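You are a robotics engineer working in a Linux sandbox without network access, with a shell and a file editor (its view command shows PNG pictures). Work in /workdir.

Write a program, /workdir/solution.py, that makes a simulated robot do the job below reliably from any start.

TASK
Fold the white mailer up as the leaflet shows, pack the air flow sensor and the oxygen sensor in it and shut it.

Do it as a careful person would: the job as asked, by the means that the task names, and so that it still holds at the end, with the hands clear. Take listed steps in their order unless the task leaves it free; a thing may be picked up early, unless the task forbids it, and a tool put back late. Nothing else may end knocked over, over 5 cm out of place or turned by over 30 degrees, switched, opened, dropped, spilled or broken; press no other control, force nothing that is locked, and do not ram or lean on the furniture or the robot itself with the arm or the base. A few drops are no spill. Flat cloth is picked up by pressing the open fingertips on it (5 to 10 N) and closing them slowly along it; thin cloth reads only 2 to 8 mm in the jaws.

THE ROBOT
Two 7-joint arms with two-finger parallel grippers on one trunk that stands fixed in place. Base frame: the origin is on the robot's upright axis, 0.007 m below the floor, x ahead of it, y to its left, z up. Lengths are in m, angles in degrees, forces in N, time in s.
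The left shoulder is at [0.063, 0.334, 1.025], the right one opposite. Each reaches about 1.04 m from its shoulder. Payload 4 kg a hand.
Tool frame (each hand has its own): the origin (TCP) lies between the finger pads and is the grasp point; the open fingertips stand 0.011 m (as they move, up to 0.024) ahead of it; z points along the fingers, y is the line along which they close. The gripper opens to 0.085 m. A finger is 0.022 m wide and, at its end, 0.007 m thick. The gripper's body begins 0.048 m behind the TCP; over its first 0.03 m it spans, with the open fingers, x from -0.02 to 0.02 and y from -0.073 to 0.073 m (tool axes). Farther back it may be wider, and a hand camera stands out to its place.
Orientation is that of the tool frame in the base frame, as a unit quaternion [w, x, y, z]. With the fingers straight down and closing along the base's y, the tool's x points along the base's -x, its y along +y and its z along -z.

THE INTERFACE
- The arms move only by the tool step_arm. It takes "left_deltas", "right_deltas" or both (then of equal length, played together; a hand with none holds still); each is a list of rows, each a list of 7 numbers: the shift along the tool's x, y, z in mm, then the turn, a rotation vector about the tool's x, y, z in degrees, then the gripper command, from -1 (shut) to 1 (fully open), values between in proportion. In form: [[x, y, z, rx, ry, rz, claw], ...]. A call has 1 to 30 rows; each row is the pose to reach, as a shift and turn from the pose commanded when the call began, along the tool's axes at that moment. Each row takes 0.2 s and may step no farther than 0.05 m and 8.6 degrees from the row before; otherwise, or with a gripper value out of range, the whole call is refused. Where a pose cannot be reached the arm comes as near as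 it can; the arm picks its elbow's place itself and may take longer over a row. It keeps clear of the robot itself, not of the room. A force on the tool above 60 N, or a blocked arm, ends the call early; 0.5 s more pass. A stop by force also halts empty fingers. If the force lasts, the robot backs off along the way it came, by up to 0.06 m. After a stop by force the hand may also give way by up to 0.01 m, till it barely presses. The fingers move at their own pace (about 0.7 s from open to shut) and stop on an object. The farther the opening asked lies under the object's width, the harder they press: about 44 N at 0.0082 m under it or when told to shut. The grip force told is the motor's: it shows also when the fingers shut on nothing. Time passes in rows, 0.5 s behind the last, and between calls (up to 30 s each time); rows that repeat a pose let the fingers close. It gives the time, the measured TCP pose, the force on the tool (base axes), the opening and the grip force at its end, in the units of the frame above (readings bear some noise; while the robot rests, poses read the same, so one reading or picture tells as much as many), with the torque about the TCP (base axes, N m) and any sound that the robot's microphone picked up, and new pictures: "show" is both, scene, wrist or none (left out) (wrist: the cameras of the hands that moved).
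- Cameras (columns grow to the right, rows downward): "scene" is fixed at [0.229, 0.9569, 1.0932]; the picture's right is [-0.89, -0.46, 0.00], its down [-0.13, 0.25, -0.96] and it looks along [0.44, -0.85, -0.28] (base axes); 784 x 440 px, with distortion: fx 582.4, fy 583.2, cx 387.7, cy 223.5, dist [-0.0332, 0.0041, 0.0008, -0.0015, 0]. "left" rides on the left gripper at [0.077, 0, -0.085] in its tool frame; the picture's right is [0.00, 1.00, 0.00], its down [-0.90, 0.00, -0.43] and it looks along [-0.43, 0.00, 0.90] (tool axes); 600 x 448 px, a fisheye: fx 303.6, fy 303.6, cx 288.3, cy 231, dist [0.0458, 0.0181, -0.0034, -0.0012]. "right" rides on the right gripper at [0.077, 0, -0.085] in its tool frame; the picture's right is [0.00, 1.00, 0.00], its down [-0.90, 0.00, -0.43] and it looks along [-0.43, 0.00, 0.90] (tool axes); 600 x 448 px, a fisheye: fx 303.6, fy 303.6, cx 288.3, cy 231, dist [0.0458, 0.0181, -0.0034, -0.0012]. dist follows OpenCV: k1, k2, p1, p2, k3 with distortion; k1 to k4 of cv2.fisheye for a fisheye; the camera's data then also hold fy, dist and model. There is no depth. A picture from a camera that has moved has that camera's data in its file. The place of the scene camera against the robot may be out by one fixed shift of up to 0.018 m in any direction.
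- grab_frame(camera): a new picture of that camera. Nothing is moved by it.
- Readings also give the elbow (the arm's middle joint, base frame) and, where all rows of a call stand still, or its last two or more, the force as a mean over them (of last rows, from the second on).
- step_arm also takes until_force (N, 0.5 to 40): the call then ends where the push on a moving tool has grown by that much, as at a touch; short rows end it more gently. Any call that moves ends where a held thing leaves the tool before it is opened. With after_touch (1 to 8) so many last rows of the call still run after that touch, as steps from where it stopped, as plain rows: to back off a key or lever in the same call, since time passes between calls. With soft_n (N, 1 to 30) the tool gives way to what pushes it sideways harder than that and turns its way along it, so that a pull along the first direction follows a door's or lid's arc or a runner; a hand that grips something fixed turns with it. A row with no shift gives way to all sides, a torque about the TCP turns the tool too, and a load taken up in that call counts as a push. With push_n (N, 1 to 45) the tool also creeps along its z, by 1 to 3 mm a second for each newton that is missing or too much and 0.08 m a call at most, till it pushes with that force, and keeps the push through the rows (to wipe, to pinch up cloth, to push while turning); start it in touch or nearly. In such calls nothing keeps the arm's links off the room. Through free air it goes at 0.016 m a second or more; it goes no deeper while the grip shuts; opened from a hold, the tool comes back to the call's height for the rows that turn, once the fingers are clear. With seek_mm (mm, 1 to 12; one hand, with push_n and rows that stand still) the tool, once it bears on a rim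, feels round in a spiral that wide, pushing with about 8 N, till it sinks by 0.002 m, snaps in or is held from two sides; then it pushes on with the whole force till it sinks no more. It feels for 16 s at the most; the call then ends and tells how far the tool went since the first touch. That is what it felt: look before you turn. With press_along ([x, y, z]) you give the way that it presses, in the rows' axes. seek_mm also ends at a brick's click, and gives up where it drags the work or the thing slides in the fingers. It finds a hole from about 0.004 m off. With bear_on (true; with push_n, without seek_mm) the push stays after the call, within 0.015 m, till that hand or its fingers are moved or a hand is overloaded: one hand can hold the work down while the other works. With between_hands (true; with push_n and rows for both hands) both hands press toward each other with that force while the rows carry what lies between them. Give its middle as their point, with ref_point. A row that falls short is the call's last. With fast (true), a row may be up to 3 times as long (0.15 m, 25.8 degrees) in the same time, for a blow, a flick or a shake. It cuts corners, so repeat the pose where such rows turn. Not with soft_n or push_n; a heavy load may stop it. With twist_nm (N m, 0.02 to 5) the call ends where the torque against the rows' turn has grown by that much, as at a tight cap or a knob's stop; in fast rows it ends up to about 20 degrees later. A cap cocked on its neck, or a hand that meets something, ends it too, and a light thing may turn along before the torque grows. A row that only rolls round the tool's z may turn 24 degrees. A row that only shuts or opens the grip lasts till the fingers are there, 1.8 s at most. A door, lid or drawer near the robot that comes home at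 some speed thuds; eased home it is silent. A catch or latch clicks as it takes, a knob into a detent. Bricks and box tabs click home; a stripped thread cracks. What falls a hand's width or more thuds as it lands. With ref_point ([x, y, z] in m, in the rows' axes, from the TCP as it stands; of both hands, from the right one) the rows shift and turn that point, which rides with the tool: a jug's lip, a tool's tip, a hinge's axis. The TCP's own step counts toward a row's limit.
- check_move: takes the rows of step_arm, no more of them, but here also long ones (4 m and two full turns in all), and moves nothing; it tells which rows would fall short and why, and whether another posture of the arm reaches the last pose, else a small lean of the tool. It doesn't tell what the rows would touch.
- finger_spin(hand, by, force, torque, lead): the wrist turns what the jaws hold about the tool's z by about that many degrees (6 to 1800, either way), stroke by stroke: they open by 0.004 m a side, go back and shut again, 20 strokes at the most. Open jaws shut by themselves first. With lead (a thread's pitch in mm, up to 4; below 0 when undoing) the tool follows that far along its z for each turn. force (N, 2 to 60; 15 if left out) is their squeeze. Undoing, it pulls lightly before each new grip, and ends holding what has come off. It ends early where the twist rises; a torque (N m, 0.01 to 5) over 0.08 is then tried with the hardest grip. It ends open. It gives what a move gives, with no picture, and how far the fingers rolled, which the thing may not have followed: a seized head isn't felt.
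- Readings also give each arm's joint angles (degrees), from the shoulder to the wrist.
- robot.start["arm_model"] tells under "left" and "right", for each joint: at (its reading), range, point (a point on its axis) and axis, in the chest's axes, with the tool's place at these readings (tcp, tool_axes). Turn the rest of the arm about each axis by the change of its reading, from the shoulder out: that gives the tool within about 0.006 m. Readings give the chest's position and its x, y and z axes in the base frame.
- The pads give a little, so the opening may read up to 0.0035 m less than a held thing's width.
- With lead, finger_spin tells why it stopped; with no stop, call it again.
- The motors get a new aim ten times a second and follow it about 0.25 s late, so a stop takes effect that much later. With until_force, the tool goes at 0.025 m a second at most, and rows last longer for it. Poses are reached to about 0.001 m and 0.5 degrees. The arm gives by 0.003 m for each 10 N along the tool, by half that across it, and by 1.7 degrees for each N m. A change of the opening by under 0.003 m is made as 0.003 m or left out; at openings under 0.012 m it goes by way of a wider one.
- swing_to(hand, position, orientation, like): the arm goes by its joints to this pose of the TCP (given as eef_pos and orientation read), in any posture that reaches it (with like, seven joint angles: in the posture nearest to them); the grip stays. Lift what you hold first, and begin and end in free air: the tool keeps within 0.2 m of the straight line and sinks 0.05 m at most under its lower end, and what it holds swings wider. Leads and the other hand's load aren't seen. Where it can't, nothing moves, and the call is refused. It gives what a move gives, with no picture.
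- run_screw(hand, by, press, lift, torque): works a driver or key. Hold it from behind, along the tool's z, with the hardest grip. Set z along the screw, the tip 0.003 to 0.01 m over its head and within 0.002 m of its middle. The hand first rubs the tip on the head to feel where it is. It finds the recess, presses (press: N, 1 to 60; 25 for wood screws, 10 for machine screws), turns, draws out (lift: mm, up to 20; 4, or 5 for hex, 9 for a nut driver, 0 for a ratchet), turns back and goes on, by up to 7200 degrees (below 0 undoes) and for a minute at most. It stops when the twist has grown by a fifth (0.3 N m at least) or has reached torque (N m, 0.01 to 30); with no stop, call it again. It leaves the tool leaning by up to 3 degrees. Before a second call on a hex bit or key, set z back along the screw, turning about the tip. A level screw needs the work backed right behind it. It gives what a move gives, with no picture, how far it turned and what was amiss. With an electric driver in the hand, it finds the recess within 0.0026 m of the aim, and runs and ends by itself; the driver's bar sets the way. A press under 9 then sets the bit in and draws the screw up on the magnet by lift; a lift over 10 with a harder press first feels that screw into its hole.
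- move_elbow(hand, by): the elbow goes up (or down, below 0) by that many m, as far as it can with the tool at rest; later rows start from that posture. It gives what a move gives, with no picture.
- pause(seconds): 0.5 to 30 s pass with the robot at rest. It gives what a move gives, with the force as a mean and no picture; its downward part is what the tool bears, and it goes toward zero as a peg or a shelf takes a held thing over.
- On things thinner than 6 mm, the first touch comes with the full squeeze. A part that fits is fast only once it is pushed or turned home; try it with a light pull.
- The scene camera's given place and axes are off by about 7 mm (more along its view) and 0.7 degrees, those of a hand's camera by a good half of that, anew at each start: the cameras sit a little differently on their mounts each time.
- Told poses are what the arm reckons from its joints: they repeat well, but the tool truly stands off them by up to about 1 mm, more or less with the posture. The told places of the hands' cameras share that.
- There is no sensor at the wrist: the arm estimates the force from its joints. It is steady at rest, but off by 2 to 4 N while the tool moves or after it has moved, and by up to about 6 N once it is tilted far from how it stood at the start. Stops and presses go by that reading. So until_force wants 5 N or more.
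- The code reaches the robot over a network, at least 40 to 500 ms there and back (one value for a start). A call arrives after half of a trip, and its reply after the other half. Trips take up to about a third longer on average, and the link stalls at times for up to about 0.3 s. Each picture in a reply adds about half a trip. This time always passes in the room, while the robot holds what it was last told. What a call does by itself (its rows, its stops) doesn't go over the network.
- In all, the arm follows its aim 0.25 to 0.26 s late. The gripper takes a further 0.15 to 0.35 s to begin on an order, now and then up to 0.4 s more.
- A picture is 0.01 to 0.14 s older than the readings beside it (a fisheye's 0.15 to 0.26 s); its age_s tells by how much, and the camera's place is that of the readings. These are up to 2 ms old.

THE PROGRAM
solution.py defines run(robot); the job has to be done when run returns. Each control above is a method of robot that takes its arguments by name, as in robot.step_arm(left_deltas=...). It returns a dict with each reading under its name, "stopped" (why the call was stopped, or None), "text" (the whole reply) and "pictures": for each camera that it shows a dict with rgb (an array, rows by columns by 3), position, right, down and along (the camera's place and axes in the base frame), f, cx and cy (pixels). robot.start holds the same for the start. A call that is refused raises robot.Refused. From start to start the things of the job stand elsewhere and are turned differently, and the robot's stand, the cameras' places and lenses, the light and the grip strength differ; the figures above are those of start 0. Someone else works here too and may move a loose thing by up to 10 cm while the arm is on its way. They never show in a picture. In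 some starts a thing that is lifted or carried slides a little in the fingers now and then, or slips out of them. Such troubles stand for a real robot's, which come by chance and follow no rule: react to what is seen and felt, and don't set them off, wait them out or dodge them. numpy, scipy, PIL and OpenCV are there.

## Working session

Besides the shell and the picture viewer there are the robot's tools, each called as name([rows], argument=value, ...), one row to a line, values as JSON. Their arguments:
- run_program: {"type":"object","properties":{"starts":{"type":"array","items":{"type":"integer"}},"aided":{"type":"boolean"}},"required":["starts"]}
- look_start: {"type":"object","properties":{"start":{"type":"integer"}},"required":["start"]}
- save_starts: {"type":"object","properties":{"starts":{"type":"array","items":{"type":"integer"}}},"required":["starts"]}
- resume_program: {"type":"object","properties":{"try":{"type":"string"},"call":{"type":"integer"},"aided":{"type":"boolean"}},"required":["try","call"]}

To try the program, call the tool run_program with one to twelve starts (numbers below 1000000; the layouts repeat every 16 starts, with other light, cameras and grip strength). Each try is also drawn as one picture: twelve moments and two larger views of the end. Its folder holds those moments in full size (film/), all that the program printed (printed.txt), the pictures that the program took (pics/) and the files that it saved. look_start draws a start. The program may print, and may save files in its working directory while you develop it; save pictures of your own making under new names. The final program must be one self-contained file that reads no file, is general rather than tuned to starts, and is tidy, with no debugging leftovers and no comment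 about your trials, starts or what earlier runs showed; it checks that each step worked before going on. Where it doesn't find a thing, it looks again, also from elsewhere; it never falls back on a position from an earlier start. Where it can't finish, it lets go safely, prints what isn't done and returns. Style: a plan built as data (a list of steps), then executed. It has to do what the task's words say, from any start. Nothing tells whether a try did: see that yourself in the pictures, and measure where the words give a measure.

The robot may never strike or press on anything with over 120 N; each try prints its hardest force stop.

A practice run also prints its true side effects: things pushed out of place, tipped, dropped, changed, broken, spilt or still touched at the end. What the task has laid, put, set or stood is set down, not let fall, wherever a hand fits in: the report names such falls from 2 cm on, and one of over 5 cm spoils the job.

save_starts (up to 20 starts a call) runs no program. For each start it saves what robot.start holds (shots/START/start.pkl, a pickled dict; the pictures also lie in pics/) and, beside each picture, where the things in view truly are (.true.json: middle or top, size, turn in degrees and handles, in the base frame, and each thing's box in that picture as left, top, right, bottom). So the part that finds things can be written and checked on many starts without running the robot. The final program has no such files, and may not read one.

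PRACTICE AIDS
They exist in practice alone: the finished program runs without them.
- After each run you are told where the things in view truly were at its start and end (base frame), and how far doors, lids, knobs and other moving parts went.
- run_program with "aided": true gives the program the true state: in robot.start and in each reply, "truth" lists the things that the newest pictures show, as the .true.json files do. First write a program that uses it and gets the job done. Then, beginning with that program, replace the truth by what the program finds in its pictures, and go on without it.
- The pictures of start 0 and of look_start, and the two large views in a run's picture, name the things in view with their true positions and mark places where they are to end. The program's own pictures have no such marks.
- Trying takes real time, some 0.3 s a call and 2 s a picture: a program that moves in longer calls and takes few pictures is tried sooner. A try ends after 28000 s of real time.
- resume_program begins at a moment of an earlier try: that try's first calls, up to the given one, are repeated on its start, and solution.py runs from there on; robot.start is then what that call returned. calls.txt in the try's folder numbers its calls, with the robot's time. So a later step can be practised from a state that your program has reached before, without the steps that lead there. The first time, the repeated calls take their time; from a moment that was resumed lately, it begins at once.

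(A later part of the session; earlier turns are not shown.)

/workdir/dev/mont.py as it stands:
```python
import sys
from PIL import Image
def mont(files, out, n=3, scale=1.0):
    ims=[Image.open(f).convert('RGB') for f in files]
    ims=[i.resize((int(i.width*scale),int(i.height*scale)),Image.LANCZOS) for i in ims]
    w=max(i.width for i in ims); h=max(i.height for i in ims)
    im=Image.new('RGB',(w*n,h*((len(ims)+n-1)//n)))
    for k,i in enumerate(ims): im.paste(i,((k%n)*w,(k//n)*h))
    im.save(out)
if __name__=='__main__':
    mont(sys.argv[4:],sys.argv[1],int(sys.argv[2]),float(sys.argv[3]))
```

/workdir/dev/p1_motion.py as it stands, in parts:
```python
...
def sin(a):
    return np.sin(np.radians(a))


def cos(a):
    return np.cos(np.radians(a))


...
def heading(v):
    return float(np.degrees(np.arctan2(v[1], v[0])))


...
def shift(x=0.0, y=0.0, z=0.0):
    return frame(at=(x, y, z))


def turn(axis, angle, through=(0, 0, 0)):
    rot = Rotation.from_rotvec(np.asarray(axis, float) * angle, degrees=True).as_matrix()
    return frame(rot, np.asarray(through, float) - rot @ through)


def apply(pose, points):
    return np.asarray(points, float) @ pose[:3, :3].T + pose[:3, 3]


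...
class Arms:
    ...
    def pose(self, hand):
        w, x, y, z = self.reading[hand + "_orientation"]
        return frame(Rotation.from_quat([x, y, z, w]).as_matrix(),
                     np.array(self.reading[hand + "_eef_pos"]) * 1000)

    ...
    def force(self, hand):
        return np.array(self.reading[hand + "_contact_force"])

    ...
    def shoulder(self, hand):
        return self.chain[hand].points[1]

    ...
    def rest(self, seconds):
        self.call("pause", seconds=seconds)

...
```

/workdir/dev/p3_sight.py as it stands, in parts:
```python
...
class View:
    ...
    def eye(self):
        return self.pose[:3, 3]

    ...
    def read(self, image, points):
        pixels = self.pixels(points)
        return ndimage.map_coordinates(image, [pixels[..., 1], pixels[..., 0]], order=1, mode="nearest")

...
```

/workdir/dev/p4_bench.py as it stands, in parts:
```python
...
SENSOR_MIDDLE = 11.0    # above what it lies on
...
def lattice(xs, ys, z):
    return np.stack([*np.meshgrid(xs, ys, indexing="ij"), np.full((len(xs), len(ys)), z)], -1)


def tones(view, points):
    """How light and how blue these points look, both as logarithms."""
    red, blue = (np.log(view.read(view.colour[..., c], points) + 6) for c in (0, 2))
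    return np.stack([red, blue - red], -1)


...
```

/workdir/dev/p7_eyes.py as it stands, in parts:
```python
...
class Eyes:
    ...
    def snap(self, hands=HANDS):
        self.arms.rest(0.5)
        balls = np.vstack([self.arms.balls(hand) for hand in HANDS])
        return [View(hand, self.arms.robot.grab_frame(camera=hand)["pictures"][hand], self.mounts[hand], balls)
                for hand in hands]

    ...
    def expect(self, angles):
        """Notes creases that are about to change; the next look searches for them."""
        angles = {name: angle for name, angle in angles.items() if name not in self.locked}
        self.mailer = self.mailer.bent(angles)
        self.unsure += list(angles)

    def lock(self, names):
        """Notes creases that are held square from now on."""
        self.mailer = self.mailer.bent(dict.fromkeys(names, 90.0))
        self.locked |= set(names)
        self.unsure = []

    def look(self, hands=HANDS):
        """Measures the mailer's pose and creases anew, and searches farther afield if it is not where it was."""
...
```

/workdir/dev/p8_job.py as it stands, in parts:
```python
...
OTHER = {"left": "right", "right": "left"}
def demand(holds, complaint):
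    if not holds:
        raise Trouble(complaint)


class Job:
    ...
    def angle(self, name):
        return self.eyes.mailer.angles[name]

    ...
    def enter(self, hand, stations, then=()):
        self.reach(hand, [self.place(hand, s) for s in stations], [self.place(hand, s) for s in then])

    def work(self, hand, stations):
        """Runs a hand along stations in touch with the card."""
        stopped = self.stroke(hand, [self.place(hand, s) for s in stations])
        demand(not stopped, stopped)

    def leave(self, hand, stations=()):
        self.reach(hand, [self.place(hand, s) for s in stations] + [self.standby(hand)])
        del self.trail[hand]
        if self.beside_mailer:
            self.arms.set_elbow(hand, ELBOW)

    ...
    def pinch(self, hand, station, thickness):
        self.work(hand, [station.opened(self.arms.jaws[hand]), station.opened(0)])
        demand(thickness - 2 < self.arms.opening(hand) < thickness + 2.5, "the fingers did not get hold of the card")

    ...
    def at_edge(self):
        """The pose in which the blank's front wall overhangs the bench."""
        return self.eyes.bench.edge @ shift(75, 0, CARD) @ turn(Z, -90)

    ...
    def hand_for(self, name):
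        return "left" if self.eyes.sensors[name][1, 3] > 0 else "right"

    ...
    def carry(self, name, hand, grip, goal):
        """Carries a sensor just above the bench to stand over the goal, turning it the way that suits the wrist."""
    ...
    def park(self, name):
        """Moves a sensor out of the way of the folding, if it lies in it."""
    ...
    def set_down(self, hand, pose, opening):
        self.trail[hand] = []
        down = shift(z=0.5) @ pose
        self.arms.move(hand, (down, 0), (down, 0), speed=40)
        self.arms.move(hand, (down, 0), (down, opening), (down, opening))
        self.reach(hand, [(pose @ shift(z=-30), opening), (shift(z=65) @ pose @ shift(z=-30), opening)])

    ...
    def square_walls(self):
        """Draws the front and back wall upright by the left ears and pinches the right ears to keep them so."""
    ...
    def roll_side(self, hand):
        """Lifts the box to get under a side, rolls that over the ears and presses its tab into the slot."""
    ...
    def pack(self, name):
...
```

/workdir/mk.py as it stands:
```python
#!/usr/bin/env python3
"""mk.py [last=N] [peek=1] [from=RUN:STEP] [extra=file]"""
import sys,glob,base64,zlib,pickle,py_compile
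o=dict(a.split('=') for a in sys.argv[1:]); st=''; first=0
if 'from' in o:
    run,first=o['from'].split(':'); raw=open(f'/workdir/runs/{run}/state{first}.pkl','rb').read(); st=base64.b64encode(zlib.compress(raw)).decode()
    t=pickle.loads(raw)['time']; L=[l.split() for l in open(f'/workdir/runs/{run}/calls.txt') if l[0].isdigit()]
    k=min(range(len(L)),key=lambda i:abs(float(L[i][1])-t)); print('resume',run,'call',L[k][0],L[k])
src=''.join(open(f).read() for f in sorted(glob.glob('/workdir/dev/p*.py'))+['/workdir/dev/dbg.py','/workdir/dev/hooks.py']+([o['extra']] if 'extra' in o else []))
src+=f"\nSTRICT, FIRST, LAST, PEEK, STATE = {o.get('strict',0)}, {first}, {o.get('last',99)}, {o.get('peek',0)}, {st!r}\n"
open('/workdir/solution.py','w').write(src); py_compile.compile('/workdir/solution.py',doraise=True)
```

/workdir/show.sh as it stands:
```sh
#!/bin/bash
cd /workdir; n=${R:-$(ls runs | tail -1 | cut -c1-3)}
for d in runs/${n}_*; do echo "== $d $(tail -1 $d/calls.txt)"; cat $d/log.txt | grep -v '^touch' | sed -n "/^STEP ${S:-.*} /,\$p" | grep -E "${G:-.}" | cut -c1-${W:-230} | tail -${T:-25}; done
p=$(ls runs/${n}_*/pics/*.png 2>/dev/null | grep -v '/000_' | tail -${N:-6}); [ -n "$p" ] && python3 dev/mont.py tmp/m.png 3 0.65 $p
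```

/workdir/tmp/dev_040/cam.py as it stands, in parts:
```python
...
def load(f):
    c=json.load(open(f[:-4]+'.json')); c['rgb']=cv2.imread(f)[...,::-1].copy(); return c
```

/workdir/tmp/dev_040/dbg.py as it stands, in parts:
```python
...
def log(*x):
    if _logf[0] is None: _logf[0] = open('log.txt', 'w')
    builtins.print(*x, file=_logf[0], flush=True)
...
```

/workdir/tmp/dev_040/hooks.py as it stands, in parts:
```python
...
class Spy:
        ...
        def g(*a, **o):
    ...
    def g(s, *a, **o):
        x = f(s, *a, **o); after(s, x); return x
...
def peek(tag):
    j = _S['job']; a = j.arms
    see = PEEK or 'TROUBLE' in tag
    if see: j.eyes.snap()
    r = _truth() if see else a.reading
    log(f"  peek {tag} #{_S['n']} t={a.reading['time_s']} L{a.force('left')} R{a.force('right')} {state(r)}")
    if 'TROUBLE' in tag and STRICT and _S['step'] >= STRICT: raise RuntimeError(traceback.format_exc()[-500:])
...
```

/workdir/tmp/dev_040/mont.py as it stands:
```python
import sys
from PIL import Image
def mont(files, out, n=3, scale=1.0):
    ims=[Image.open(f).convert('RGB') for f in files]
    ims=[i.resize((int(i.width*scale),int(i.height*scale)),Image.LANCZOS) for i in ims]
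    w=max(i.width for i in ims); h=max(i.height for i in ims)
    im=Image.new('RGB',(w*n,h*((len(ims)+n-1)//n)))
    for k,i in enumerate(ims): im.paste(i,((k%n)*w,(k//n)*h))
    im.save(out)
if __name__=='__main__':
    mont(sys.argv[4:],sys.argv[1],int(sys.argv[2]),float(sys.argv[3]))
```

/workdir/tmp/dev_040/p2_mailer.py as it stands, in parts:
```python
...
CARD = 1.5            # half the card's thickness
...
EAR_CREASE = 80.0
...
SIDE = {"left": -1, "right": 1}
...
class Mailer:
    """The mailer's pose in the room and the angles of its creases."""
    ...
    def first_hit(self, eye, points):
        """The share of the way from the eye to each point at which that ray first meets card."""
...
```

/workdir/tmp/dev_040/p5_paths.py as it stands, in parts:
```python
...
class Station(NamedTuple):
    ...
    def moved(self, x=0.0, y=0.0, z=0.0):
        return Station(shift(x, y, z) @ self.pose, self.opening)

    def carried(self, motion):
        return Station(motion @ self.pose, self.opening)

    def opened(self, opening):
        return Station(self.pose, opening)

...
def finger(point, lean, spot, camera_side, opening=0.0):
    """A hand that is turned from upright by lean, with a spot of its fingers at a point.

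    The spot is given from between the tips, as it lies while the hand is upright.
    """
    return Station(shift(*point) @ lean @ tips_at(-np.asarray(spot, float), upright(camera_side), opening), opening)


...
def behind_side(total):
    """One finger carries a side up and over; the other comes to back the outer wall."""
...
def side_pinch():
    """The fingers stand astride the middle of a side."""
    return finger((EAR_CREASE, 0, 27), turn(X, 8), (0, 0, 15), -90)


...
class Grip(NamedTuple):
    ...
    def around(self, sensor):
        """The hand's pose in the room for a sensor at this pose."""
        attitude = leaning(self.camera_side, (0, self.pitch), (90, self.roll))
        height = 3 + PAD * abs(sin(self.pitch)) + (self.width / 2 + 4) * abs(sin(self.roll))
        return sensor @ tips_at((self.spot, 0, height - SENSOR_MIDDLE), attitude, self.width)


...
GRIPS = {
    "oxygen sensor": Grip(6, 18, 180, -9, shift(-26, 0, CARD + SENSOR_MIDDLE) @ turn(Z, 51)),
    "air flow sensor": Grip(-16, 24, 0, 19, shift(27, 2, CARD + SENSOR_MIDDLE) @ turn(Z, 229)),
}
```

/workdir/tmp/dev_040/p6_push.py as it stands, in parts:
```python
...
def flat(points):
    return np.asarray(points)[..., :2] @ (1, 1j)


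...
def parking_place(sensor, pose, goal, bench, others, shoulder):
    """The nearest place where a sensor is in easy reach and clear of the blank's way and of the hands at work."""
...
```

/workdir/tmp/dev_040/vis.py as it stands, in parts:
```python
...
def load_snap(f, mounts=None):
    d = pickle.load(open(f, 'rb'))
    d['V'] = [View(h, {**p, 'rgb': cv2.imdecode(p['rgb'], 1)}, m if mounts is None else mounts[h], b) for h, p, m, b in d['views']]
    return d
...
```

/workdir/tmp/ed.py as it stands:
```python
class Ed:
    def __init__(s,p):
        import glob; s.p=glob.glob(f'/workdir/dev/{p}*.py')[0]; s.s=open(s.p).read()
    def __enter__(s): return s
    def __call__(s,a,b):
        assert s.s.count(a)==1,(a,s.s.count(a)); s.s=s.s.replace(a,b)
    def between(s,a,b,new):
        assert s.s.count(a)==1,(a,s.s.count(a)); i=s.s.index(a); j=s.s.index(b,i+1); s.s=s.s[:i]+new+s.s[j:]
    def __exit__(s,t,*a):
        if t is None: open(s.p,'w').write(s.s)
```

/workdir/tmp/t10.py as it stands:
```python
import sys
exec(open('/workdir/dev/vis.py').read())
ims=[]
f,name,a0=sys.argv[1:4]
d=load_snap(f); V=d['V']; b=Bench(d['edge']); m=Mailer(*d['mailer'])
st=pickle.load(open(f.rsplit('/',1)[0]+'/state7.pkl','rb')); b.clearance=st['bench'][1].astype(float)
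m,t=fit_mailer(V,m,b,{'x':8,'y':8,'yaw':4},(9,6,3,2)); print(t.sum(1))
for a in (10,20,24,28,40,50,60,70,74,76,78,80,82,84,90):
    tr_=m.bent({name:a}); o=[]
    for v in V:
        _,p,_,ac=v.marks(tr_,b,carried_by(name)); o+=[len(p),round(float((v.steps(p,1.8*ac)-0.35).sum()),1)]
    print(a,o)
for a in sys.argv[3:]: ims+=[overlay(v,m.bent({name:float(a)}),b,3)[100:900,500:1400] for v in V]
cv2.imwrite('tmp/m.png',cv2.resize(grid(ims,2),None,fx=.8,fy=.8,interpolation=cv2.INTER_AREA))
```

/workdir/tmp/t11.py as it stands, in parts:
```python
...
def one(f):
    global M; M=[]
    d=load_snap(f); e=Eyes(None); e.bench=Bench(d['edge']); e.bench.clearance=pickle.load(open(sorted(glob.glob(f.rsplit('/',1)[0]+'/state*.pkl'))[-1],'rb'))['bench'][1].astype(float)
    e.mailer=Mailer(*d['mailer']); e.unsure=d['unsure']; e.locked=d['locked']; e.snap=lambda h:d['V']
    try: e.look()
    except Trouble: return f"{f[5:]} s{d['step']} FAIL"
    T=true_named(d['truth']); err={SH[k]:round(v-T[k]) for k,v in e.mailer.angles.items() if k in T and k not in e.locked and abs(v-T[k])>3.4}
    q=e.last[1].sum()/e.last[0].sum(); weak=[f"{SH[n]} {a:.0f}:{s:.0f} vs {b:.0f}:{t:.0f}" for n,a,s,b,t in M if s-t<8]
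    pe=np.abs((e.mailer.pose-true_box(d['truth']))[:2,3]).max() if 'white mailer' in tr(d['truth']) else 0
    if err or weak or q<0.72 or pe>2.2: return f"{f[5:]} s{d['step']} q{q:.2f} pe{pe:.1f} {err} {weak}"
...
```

```bash
cd /workdir && OMP_NUM_THREADS=1 python3 tmp/t10.py runs/040_start6/v011.pkl front 80 | tail -7; cp tmp/m.png tmp/m1.png; OMP_NUM_THREADS=1 python3 tmp/t10.py runs/040_start6/v040.pkl 'right wing' 95 >/dev/null; cp tmp/m.png tmp/m2.png; python3 dev/mont.py tmp/m.png 1 1 tmp/m1.png tmp/m2.png; grep calib runs/040_start*/log.txt | grep -v '#3 ' | cut -c10-130
```

```text
74 [67, -17.0, 81, -12.6]
76 [62, -18.3, 68, -10.2]
78 [61, -9.7, 61, -6.4]
80 [62, -0.1, 61, -4.4]
82 [64, -16.8, 63, -17.3]
84 [63, -18.3, 63, -19.7]
90 [60, -19.8, 61, -20.8]
start0/log.txt:  calib True [2.9 5.9 6.6][-0.3  0.7 -0.1] [-4.1 -0.1  0. ][-0.2  0.3  0.2] #13 box [514.5  12.3 748.9] -8
start1/log.txt:  calib True [4.7 1.  5.9][-0.1  0.2  0.7] [-4.  -4.3 -3.5][-0.1  0.1  0.2] #17 box [582.1  -1.2 750.7] -8
start2/log.txt:  calib True [ 5.7  1.1 -1.4][-0.2  0.3  0. ] [-3.1 -0.5  5. ][-0.4 -0.1  0.5] #11 box [492.4  -7.3 743.5]
start4/log.txt:  calib True [ 4.   4.4 10.3][-0.2  0.3 -0.3] [-0.7 -1.3  7.9][ 0.4 -0.3  0.3] #12 box [609.8  30.2 743.9]
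start5/log.txt:  calib True [0.7 0.3 3.1][ 0.1 -0.2 -0.1] [-0.6 -1.9  3.6][-0.4 -0.3 -0.2] #23 box [480.1   3.3 751.2] -8
start6/log.txt:  calib True [ 1.7 -2.  -1.5][-0.5  0.5  0. ] [-1.4  1.9  4.5][-0.1 -0.2  0.3] #10 box [524.8   5.9 746.1]
start7/log.txt:  calib True [ 5.1 -0.1 -3.7][-0.2  0.  -0.1] [ 0.7 -0.6  0.2][-0.5 -0.5 -0.5] #11 box [505.    4.7 750. ]
```

View /workdir/tmp/m.png

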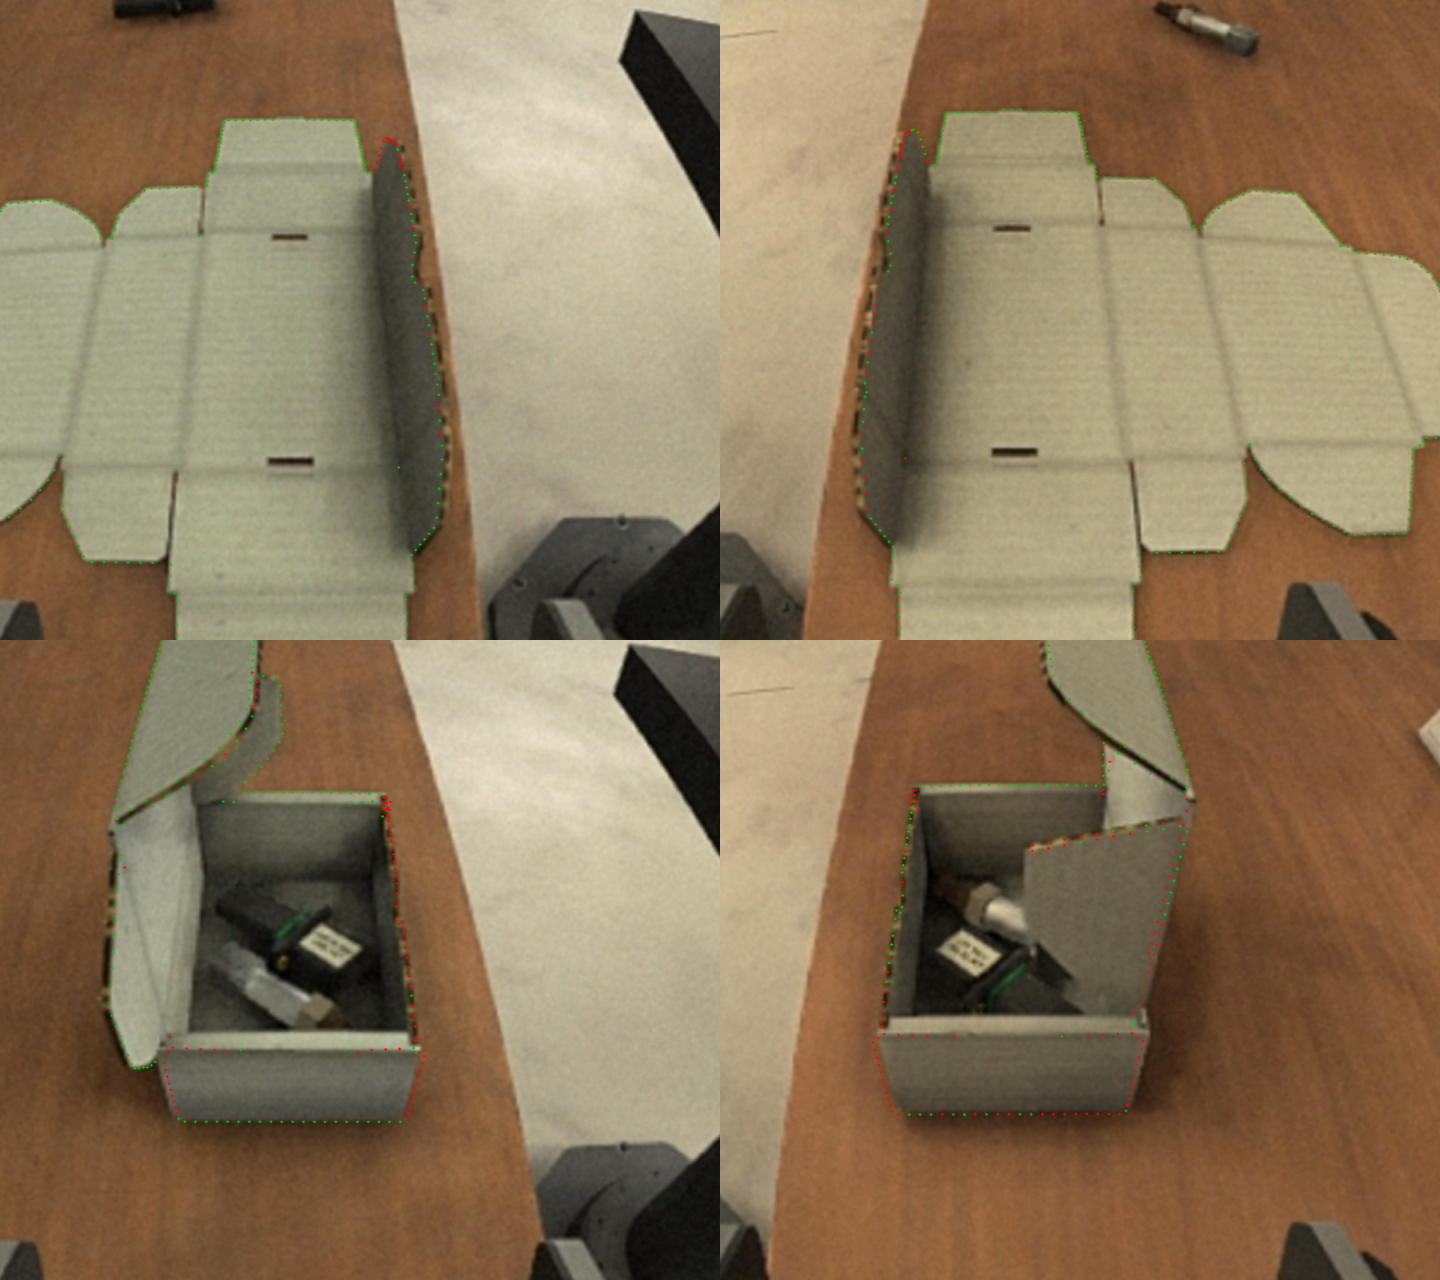

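```bash
cd /workdir && python3 - <<'E'
exec(open('/workdir/tmp/ed.py').read())
with Ed('p3') as r:
    r('''        self.white = self.colour[..., 2].copy()    # card is far bluer than wood and than its own cut edges
''','''        red, _, blue = cv2.split(self.colour + 6)
        self.white = blue ** 2 / red    # even in shade, card is far bluer than wood and than its own cut edges
''')
E
OMP_NUM_THREADS=1 timeout 570 python3 tmp/t11.py '040*' 8 10 11 12 13 14 15 17 18 19
```

```text
040_start2/v016.pkl s11 q0.97 pe0.9 {} ['eRB 84:9 vs 96:2']
040_start2/v017.pkl s11 q0.94 pe1.1 {} ['eRF 84:8 vs 94:2']
040_start2/v020.pkl s12 q0.93 pe0.8 {} ['eLF 88:8 vs 96:2']
040_start2/v023.pkl s13 q0.91 pe0.4 {'eRB': 5} []
040_start2/v030.pkl s18 q0.82 pe0.6 {'wR': 4} ['wR 101:19 vs 92:12']
040_start2/v031.pkl s19 q0.78 pe0.9 {'wL': 3, 'wR': 4} []
040_start4/v024.pkl s13 q0.90 pe1.0 {'eRB': 4, 'Rt': 3} []
040_start5/v028.pkl s11 q0.96 pe0.2 {} ['eRB 84:9 vs 96:1']
040_start5/v029.pkl s11 q0.97 pe0.3 {} ['eRF 88:7 vs 96:1']
040_start5/v034.pkl s13 q0.92 pe0.0 {'eRF': 4} []
040_start6/v022.pkl s11 q0.70 pe0.7 {'wL': 11, 'wR': -6} []
040_start6/v033.pkl s14 q0.81 pe1.1 {'eRF': -5, 'eRB': -6, 'Rt': -13, 'Ri': -36} ['Rt 58:27 vs 66:24', 'Ri 72:14 vs 64:13']
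040_start6/v040.pkl s18 q0.79 pe1.9 {'wR': 6} ['wR 100:20 vs 90:12']
040_start6/v041.pkl s19 q0.77 pe1.7 {'wL': 4, 'wR': 7} []
040_start7/v016.pkl s11 q0.97 pe0.4 {} ['eRB 86:10 vs 95:2']
040_start7/v017.pkl s11 q0.97 pe0.2 {} ['eRF 84:10 vs 94:2']
040_start7/v030.pkl s18 q0.86 pe0.4 {} ['wR 101:21 vs 92:16']
114
```

```bash
cd /workdir && for n in 0 2 5 6; do sed -n '/^STEP 10/,/^STEP 13/p' runs/040_start$n/log.txt | grep look | cut -d']' -f3- | cut -c1-90 | tr '\n' '|'; echo; done; python3 - <<'E'
exec(open('/workdir/tmp/ed.py').read())
with Ed('p8') as r:
    r("self.eyes.expect({name: 85})","self.eyes.expect({wall: self.angle(wall) - 3, name: 85})")
E
sed -i "s/    try: e.look()/    if d['step'] in (11,12) and len(e.unsure)==1: e.unsure=[e.unsure[0].split()[1]]+e.unsure\n    if d['step']==20 and 'flap' in e.unsure: e.unsure=['lid']; e.mailer=e.mailer.bent({'lid':92,'flap':88})\n    try: e.look()/" tmp/t11.py; OMP_NUM_THREADS=1 timeout 570 python3 tmp/t11.py '040*' 11 12 20
```

```text
 -0.0 F=76? B=78?| -0.1 F=76 B=71 eRB=83?| 0.1 F=70 B=71 eRF=85 eRB=82?| 0.0 F=69? B=71? eRF=85 eRB=82| -0.1 F=69 B=67 eLB=86? eRF=84 eRB=80(-2)| 0.0 F=68 B=67 eLF=87? eLB=86 eRF=84 eRB=80(-2)| -0.2 F=68? B=67? eLF=87 eLB=86 eRF=85 eRB=82|
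 -0.2 F=79? B=77?| -0.1 F=79 B=70 eRB=85?| -0.2 F=75 B=70 eRF=85? eRB=85 Rt=-3(-3)| -0.2 F=75? B=70? eRF=86(+2) eRB=87(+2)| -0.2 F=75 B=68 eLB=84? eRF=85(+1) eRB=85| -0.2 F=72 B=68 eLF=87? eLB=84 eRF=84 eRB=85| -0.2 F=72? B=68? eLF=88(+3) eLB=85 eRF=86(+3) eRB=86(+2)|
 0.0 F=76? B=77?| 0.1 F=76 B=70 eRB=85?| 0.1 F=71 B=70 eRF=87 eRB=85?| -0.1 F=71? B=70? eRF=87 eRB=85| 0.2 F=70 B=69 eLB=81? eRF=84(-2) eRB=82(-2)| 0.2 F=68 B=69 eLF=86? eLB=80 eRF=84(-2) eRB=83(-1)| 0.0 F=68? B=69? eLF=87(+2) eLB=81 eRF=87(+1) eRB=85|
 -0.0 F=78? B=77?| 0.1 F=78 B=67 eRB=81?| 0.1 F=69 B=67 eRF=83? eRB=81| -0.1 F=69? B=67? eRF=83 eRB=82(+2)| -0.0 F=69 B=65 eLB=86? eRF=84 eRB=79(-1)| 0.0 F=67 B=65 eLF=88? eLB=86 eRF=82 eRB=78(-3)| -0.1 F=67? B=65? eLF=89(+3) eLB=87(+1) eRF=83 eRB=82(+1)|
040_start2/v016.pkl s11 q0.97 pe0.9 {} ['eRB 84:9 vs 96:2']
040_start2/v017.pkl s11 q0.94 pe1.1 {} ['eRF 84:8 vs 94:2']
040_start2/v020.pkl s12 q0.93 pe0.8 {} ['eLF 88:8 vs 96:2']
040_start2/v032.pkl s20 q0.66 pe1.4 {'wL': 4, 'wR': 5} []
040_start2/v034.pkl s20 q0.80 pe0.2 {'wL': 4, 'wR': 5} []
040_start2/v035.pkl s20 q0.67 pe1.6 {'wL': 4, 'wR': 5} []
040_start2/v037.pkl s20 q0.68 pe0.3 {'wL': 4, 'wR': 5} []
040_start2/v038.pkl s20 q0.68 pe1.4 {'wL': 4, 'wR': 5} []
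040_start2/v040.pkl s20 q0.65 pe0.4 {'wL': 4, 'wR': 5} []
040_start2/v041.pkl s20 q0.66 pe1.3 {'wL': 4, 'wR': 5} []
040_start4/v033.pkl s20 q0.88 pe0.1 {'wR': 3} []
040_start5/v028.pkl s11 q0.96 pe0.2 {} ['eRB 86:9 vs 96:1']
040_start5/v029.pkl s11 q0.97 pe0.3 {} ['eRF 88:7 vs 96:1']
040_start5/v044.pkl s20 q0.75 pe0.3 {'wR': 4} []
040_start5/v046.pkl s20 q0.81 pe0.3 {'wR': 4} []
040_start5/v047.pkl s20 q0.79 pe0.3 {'wR': 4} []
040_start5/v049.pkl s20 q0.66 pe0.3 {'wR': 4} []
040_start5/v050.pkl s20 q0.72 pe0.2 {'wR': 4} []
040_start5/v052.pkl s20 q0.78 pe0.4 {'wR': 4} []
040_start5/v053.pkl s20 q0.75 pe0.6 {'wR': 4} []
040_start6/v026.pkl s12 q0.95 pe1.7 {} ['eLF 89:11 vs 98:3']
040_start6/v042.pkl s20 q0.72 pe1.0 {'wL': 6, 'wR': 6} []
040_start6/v044.pkl s20 q0.69 pe1.2 {'wL': 6, 'wR': 6} []
040_start6/v045.pkl s20 q0.74 pe1.2 {'wL': 6, 'wR': 6} []
040_start6/v047.pkl s20 q0.84 pe1.5 {'wL': 6, 'wR': 6} []
040_start6/v048.pkl s20 q0.73 pe1.3 {'wL': 6, 'wR': 6} []
040_start6/v050.pkl s20 q0.69 pe1.4 {'wL': 6, 'wR': 6} []
040_start6/v051.pkl s20 q0.75 pe1.5 {'wL': 6, 'wR': 6} []
040_start7/v016.pkl s11 q0.97 pe0.4 {} ['eRB 84:9 vs 96:2']
040_start7/v017.pkl s11 q0.97 pe0.2 {} ['eRF 84:9 vs 94:1']
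79
```

```bash
cd /workdir && cat > tmp/t12.py <<'E'
import sys,re
exec(open('/workdir/dev/vis.py').read())
def filling(views, mailer, th):
    points = apply(mailer.pose, lattice(np.arange(-66, 67, 2), np.arange(-42, 43, 2), SENSOR_MIDDLE))
    busy = False
    for view in views:
        shown = mailer.first_hit(view.eye, points.reshape(-1, 3)).reshape(points.shape[:2]) > 1
        contrast = ndimage.morphological_gradient(tones(view, points)[..., 0], 3)
        busy |= ndimage.binary_erosion(shown, iterations=4, border_value=1) & (contrast > th)
    return 4 * busy.sum()
for r in sorted(glob.glob('runs/'+sys.argv[1])):
    o=[]
    for l in open(r+'/log.txt'):
        if l.startswith('STEP'): st=int(l.split()[1])
        if l.startswith('  look') and st in (14,15,16):
            d=load_snap(f"{r}/v{int(re.search(r'#([0-9]+)',l)[1]):03d}.pkl"); m=Mailer(*pickle.load(open(f'{r}/state{st+1}.pkl','rb'))['mailer'])
            o.append((st,[int(filling(d['V'],m,t)) for t in (.25,.35,.5)]))
    print(r[5:],*o)
E
OMP_NUM_THREADS=1 python3 tmp/t12.py '040*'
```

```text
040_start0 (14, [312, 12, 0]) (15, [3220, 1808, 860]) (16, [6316, 4872, 3260])
040_start1 (14, [316, 16, 0]) (15, [3108, 1816, 856]) (16, [6176, 4564, 3324])
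040_start2 (14, [148, 0, 0]) (15, [2520, 1316, 576]) (16, [5848, 4284, 2824])
040_start3
040_start4 (14, [36, 0, 0]) (15, [2904, 1856, 996]) (16, [5980, 4676, 3268])
040_start5 (14, [408, 56, 0]) (15, [2840, 1608, 764]) (16, [5332, 4104, 2840])
040_start6 (14, [760, 40, 0]) (14, [752, 96, 0]) (15, [3660, 1932, 1008]) (16, [6244, 4524, 3056])
040_start7 (14, [248, 24, 0]) (15, [2988, 1768, 736]) (16, [6216, 4756, 3236])
```

```bash
cd /workdir && python3 - <<'E'
exec(open('/workdir/tmp/ed.py').read())
with Ed('p5') as r:
    r('''def on_rim(height):''','''def beside_tab(height, opening):
    return finger((EAR_CREASE, -10, height), np.eye(4), (0, 0, 0), -90, opening)


def on_rim(height):''')
    r('''

# The sensors lie slantwise''','''

def view_over(pose):
    """Where a hand stands to look at what it is about to grip."""
    return shift(z=30) @ pose @ shift(-35, 0, -70)


# The sensors lie slantwise''')
with Ed('p4') as r:
    r.s+='''

def clutter(views, mailer):
    """The area inside the box that shows sharp contrasts, as bare card does not."""
    points = apply(mailer.pose, lattice(np.arange(-66, 67, 2), np.arange(-42, 43, 2), SENSOR_MIDDLE))
    busy = False
    for view in views:
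        shown = mailer.first_hit(view.eye, points.reshape(-1, 3)).reshape(points.shape[:2]) > 1
        contrast = ndimage.morphological_gradient(tones(view, points)[..., 0], 3)
        busy |= ndimage.binary_erosion(shown, iterations=4, border_value=1) & (contrast > 0.35)
    return 4 * busy.sum()
'''
with Ed('p7') as r:
    r("        self.bench = None\n","        self.views = []       # those of the last look\n        self.bench = None\n")
    r("        views = self.snap(hands)\n","        views = self.views = self.snap(hands)\n")
    r("        self.mailer, self.unsure = best[1], []\n        return views\n","        self.mailer, self.unsure = best[1], []\n")
with Ed('p8') as r:
    r("        self.beside_mailer = False\n","        self.beside_mailer = False\n        self.packed = 0    # the clutter in the box from the sensors packed so far\n")
    r('''    def pick(self, name, hand, choose_grip):
''','''    def is_handy(self, hand, pose, spare=0):
        """Whether the arm reaches a grip and the view over it, short of the wrist's end stop."""
        home = self.arms.shoulder(hand) - apply(view_over(pose), (0, 0, -WRIST))
        return np.linalg.norm(home) < ARM - spare and cos(heading(pose[:, 0]) - heading(home)) < cos(28 + spare / 4)

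    def leaning_grips(self, name, hand, sensor):
        """Grips that lean more and more toward the shoulder, with the camera outward where that will do."""
        toward = heading(self.arms.shoulder(hand) - sensor[:3, 3]) - heading(sensor[:, 0])
        sides = sorted((0, 180), key=lambda side: -cos(SIDE[hand] * 100 - heading(sensor[:, 0]) - side))
        return [GRIPS[name]._replace(camera_side=side, pitch=max(lean, 12) * cos(toward), roll=lean * sin(toward))
                for lean in range(0, 50, 3) for side in sides]

    def pick(self, name, hand, grips_for):
''')
    r('''            grip = choose_grip(sensor)
''','''            grip = next((grip for grip in grips_for(sensor) if self.is_handy(hand, grip.around(sensor))), None)
            demand(grip, f"the {name} lies out of reach")
''')
    r("[(shift(z=30) @ grip.around(sensor) @ shift(-35, 0, -70), 85)]","[(view_over(grip.around(sensor)), 85)]")
    r("[(pose, 0) for pose in poses], **options)","[(pose, 0) for pose in poses], escapes=0, **options)")
    r.between("    def park(self","    def set_down",'''    def park(self, name):
        """Moves a sensor that lies in the way of the folding, or badly for packing."""
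        hand, sensors = self.hand_for(name), self.eyes.sensors
        others = [pose[:3, 3] for other, pose in sensors.items() if other != name]
        spot = parking_place(sensors[name][:3, 3], self.eyes.mailer.pose, self.at_edge(), self.eyes.bench, others,
                             flat(self.arms.shoulder(hand)))
        if np.linalg.norm(spot - sensors[name][:3, 3]) < 20 and self.is_handy(hand, GRIPS[name].around(sensors[name]), 20):
            return
        grip = self.pick(name, hand, partial(self.leaning_grips, name, hand))
        level = grip._replace(roll=0)
        goals = [shift(*spot) @ turn(Z, heading(sensors[name][:, 0]) + by) for by in sorted(range(-180, 180, 10), key=abs)]
        goal = max(goals, key=lambda pose: all(self.is_handy(hand, g.around(pose), 40) for g in (level, GRIPS[name])))
        self.carry(name, hand, grip, goal)
        self.set_down(hand, level.around(goal), grip.width + 25)
        sensors[name] = goal
        self.leave(hand)

''')
    r('''ELBOW = 130    # its height over the shoulder between the folds
''','''ELBOW = 130    # its height over the shoulder between the folds
ARM = 715      # from the shoulder to the wrist, at the most
WRIST = 310    # from the wrist to the TCP
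''')
    r.between("    def pack(self","        box = self",'''    def pack(self, name):
        def has_arrived():
            return clutter(self.eyes.views, self.eyes.mailer) > self.packed + 700

        if not has_arrived():
            if not self.is_handy(self.hand_for(name), GRIPS[name].around(self.eyes.sensors[name])):
                self.park(name)
            self.lay_in(name)
            self.eyes.look()
        demand(has_arrived(), f"the {name} is not seen in the box")
        self.packed = clutter(self.eyes.views, self.eyes.mailer)
        log('  packed', self.packed)
        del self.eyes.sensors[name]

    def lay_in(self, name):
        hand = self.hand_for(name)
        grip = self.pick(name, hand, lambda sensor: [GRIPS[name]])
''')
    r('''        self.leave(hand)
        del self.eyes.sensors[name]
        self.eyes.look()
''','''        self.leave(hand)
''')
    r.between("    def roll_side(self","    def fold_flap",'''    def roll_side(self, hand):
        """Lifts the box to get under a side, rolls that over the ears and locks it."""
        holder, clicks = OTHER[hand], self.arms.clicks
        if "front" in self.eyes.locked:
            grip = side_pinch()
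            self.enter(holder, [grip.opened(34).moved(*by) for by in ((90, -20, 110), (0, 0, 70))], [grip])
            self.pinch(holder, grip, 6 * CARD)
        else:
            grip = self.square_walls()
        self.work(holder, [grip.carried(shift(z=14) @ turn(Y, 10, (100, 0, 0)))])
        path = [behind_side(total) for total in (*range(20, 251, 10), 255, 260, 265)] + [behind_side(270).opened(0)]
        self.enter(hand, [path[0].moved(*by) for by in ((50, 0, 70), (45, 0, 0))], path)
        self.work(hand, path[:1])
        self.work(holder, [grip])
        self.eyes.expect({"front": 80, "back": 80, f"{hand} outer": 50, f"{hand} rim": 58, f"{hand} inner": 50})
        for stations in (path[1:], path[-5:], path[-5:]):
            for station in stations:    # one by one, since the fingers lag behind the arm
                self.work(hand, [station])
            self.arms.rest(1)
            if self.arms.opening(hand) < 8 * CARD:
                break
        self.pinch(hand, path[-1], 6 * CARD)
        self.seat_tab(hand, clicks)
        self.work(holder, [grip.opened(34)])
        self.leave(holder, [grip.opened(34).moved(*by) for by in ((0, 0, 70), (90, -20, 110))])
        demand(self.arms.clicks > clicks, f"the {hand} tab did not click into its slot")
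        self.eyes.lock(["front", "back"] + [f"{hand} {part}" for part in ("front ear", "back ear", "outer", "rim", "inner")])
        self.eyes.look()

    def seat_tab(self, hand, clicks):
        """Strokes the inner wall down so that its tab finds the slot, and presses on the rim till it clicks."""
        for height, opening in ((8, 13), (14, 13), (14, 9.3), (4, 9.3), (8, 26)):
            self.work(hand, [beside_tab(height, opening)])
            peek(f'tab {self.arms.opening(hand)}')
        self.work(hand, [beside_tab(73, 26), on_rim(72).opened(26), on_rim(72)])
        self.trail[hand] = []
        self.work(hand, [on_rim(height) for height in (72, 62, 58)])
        for height in (52, 46, 38, 28):
            self.work(hand, [on_rim(height + 3), on_rim(height), on_rim(height)])
            if self.arms.clicks > clicks or self.arms.force(hand)[2] > 35:
                break
        peek('rim')
        self.leave(hand, [on_rim(100), on_rim(130).moved(90, -20)])

''')
E
./mk.py peek=1 strict=6 last=15 from=040_start6:14
```

```text
resume 040_start6 call 266 ['266', '509.9', 's', 'pause']
```

```bash
cd /workdir && python3 - <<'E'
exec(open('/workdir/tmp/ed.py').read())
with Ed('p8') as r:
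    r("(52, 46, 38, 28)","(52, 46, 40)"); r(" or self.arms.force(hand)[2] > 35","")
E
./mk.py peek=1 strict=6 last=15 from=040_start6:14
```

```text
resume 040_start6 call 266 ['266', '509.9', 's', 'pause']
```

resume_program(try="040_start6", call=266, aided=true)

```text
start 6: the program ran to its end; ended at 635 s after 93 calls; force stops 0; side effects: none; picture: runs/041_start6/film.png
truly, at the start (base frame, m): white mailer middle [0.588, -0.051, 0.747], turned -108.0 degrees; air flow sensor middle [0.634, -0.397, 0.754], turned -173.0 degrees; white mailer inside top [0.592, -0.052, 0.748], turned -108.0 degrees; oxygen sensor middle [0.715, 0.13, 0.756], turned -38.0 degrees; white mailer left front ear middle [0.544, 0.071, 0.747], turned to -0.0 degrees (shut 90.0, open 0.0); white mailer left wall top middle [0.632, 0.087, 0.747], turned to -0.0 degrees (shut 90.0, open 0.0); white mailer left inner wall middle [0.642, 0.117, 0.747], turned to -0.0 degrees (shut 90.0, open 0.0); white mailer left outer wall middle [0.622, 0.056, 0.747], turned to -0.0 degrees (shut 90.0, open 0.0); white mailer front wall middle [0.512, -0.026, 0.747], turned to 0.0 degrees (shut 90.0, open 0.0); white mailer right inner wall middle [0.534, -0.219, 0.747], turned to -0.0 degrees (shut 90.0, open 0.0); white mailer right wall top middle [0.544, -0.189, 0.747], turned to -0.0 degrees (shut 90.0, open 0.0); white mailer left back ear middle [0.694, 0.022, 0.747], turned to 0.0 degrees (shut 90.0, open 0.0); white mailer right outer wall middle [0.554, -0.158, 0.747], turned to -0.0 degrees (shut 90.0, open 0.0); white mailer right back ear middle [0.632, -0.173, 0.747], turned to 0.0 degrees (shut 90.0, open 0.0); white mailer right front ear middle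 [0.481, -0.124, 0.747], turned to -0.0 degrees (shut 90.0, open 0.0); white mailer back wall middle [0.665, -0.076, 0.747], turned to -0.0 degrees (shut 90.0, open 0.0)
truly, at the end (base frame, m): white mailer middle [0.549, -0.002, 0.747], turned -93.0 degrees; air flow sensor middle [0.634, -0.397, 0.754], turned -173.0 degrees; white mailer inside top [0.553, -0.002, 0.748], turned -93.0 degrees; oxygen sensor middle [0.547, 0.025, 0.759], turned -42.0 degrees; white mailer left lid wing middle [0.606, 0.089, 0.855], turned to 0.7 degrees (shut 90.0, open 0.0); white mailer right lid wing middle [0.597, -0.097, 0.855], turned to 0.8 degrees (shut 90.0, open 0.0); white mailer left wall top middle [0.553, 0.079, 0.805], turned to 91.4 degrees (shut 90.0, open 0.0); white mailer right wall top middle [0.545, -0.082, 0.805], turned to 93.6 degrees (shut 90.0, open 0.0); white mailer left outer wall middle [0.553, 0.082, 0.776], turned to 89.5 degrees (shut 90.0, open 0.0); white mailer right outer wall middle [0.545, -0.085, 0.776], turned to 89.5 degrees (shut 90.0, open 0.0); white mailer left inner wall middle [0.552, 0.075, 0.776], turned to 87.9 degrees (shut 90.0, open 0.0); white mailer right inner wall middle [0.545, -0.078, 0.776], turned to 85.7 degrees (shut 90.0, open 0.0); white mailer left back ear middle [0.582, 0.077, 0.775], turned to 89.4 degrees (shut 90.0, open 0.0); white mailer right back ear middle [0.575, -0.083, 0.775], turned to 89.4 degrees (shut 90.0, open 0.0); white mailer left front ear middle [0.523, 0.08, 0.775], turned to 89.4 degrees (shut 90.0, open 0.0); white mailer right front ear middle [0.516, -0.08, 0.775], turned to 89.4 degrees (shut 90.0, open 0.0)
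truly, parts that move: white mailer left front ear turns from 90 (shut) to 0 (open) degrees: -0 at the start, -1.2 to 148.9 on the way, 89.4 at the end; white mailer left wall top turns from 90 (shut) to 0 (open) degrees: -0 at the start, -0.2 to 99 on the way, 91.4 at the end; white mailer left inner wall turns from 90 (shut) to 0 (open) degrees: -0 at the start, -0 to 110.6 on the way, 87.9 at the end; white mailer left outer wall turns from 90 (shut) to 0 (open) degrees: -0 at the start, -0.4 to 90.4 on the way, 89.5 at the end; white mailer front wall turns from 90 (shut) to 0 (open) degrees: 0 at the start, 0 to 134.6 on the way, 89.1 at the end; white mailer right inner wall turns from 90 (shut) to 0 (open) degrees: -0 at the start, -0.1 to 110.4 on the way, 85.7 at the end; white mailer right wall top turns from 90 (shut) to 0 (open) degrees: -0 at the start, -0.2 to 99.1 on the way, 93.6 at the end; white mailer left back ear turns from 90 (shut) to 0 (open) degrees: 0 at the start, -0.8 to 145.2 on the way, 89.4 at the end
```

```bash
cd /workdir && ./show.sh | sed 's/box.*Li=[0-9]*//'
```

```text
== runs/041_start6 359 635.2 s grab_frame
STEP 14 roll the right side over its ears t=509.9
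    step_arm 555.8 stopped in row 1 (right hand): the held thing left the tool; the commanded pose is now the measured one
    step_arm 557.4 stopped in row 1 (right hand): the held thing left the tool; the commanded pose is now the measured one
    step_arm 559.7 stopped in row 1 (right hand): the held thing left the tool; the commanded pose is now the measured one
  peek tab 12.8 #1 t=566.6 L[ 1.1  0.5 -1.1] R[-0.2 -2.   0.2]  Ro=90 Rt=76 Ri=103 wL=1
  peek tab 12.8 #2 t=568.7 L[ 0.9  0.7 -1.1] R[-0.5 -2.4  1.4]  Ro=90 Rt=77 Ri=102 wL=1
  peek tab 10.0 #3 t=571.3 L[ 1.4  2.7 -0.5] R[-0.2 -4.9  0.7]  Ro=90 Rt=78 Ri=101 wL=1
    step_arm 572.3 heard: click
  peek tab 10.0 #4 t=573.4 L[ 1.8  1.7 -0.1] R[ 0.7 -4.6  2.3]  Ro=90 Rt=80 Ri=99 wL=1
  peek tab 26.0 #5 t=575.9 L[2.1 0.2 0.9] R[ 0.5 -1.   0.1]  Ro=90 Rt=80 Ri=99 wL=1
  peek rim #6 t=582.9 L[-0.3  2.5 -0.5] R[-0.5 -1.6 13. ]  Ro=90 Rt=93 Ri=86 wL=1 wR=1
  look 330/409 #7 (+2) eRF=90 eRB=90 Ro=90 Rt=90(-4) Ri=90(+4)
STEP 15 pack the oxygen sensor t=595.1
  sensors #8 air:0.54 oxy:0.69 oxy [695.  348.5] -41 err [ 4.7  0.7 -0.4] -1
grip 18.0
  peek over #9 t=617.7 L[-0.1 -1.2 -3. ] R[-3.2 -0.9 -2.1]  Rt=94 Ri=86 wL=1 tuck=1
  peek laid #10 t=625.9 L[ 0.4 -0.3  0.1] R[-3.3 -0.9 -2.1]  Rt=94 wL=1 wR=1 tuck=1
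  look 336/408 #11 (+2) eRF=90 eRB=90 Ro=90 Rt=90(-4) Ri=90(+4)
  packed 1972
ALL DONE 635.0
```

```bash
cd /workdir && sed -i "/peek(f'tab/d" dev/p8_job.py && for d in runs/040*; do sed -n '/^STEP 15/,/^STEP 17/p' $d/log.txt | grep -o -E '(oxy|air) \[[^]]*\] -?[0-9]+ err \[[^]]*\] -?[0-9]+' | sed -E 's/\[[^]]*\] -?[0-9]+ err//' | tr '\n' ' '; echo; done; ./mk.py
```

```text
oxy  [2.7 1.1 0.4] -2 air  [-1.2 -1.   2.4] 0 
oxy  [2.6 1.6 0.2] -2 air  [-1.8 -1.7  1.2] -0 
oxy  [ 4.7 -0.  -1. ] -2 air  [-1.1 -1.1  1. ] 0 

oxy  [ 3.5 -0.2 -0.6] 2 air  [-1.9 -1.6  1.4] 0 
oxy  [1.6 0.  0.7] 0 air  [-2.5  0.4  1.7] -1 
oxy  [ 3.5 -0.3 -0.4] -1 air  [-2.5 -0.2  1.6] -1 
oxy  [1.7 0.5 0.5] -1 air  [-2.5  0.9  2.5] 0 
```

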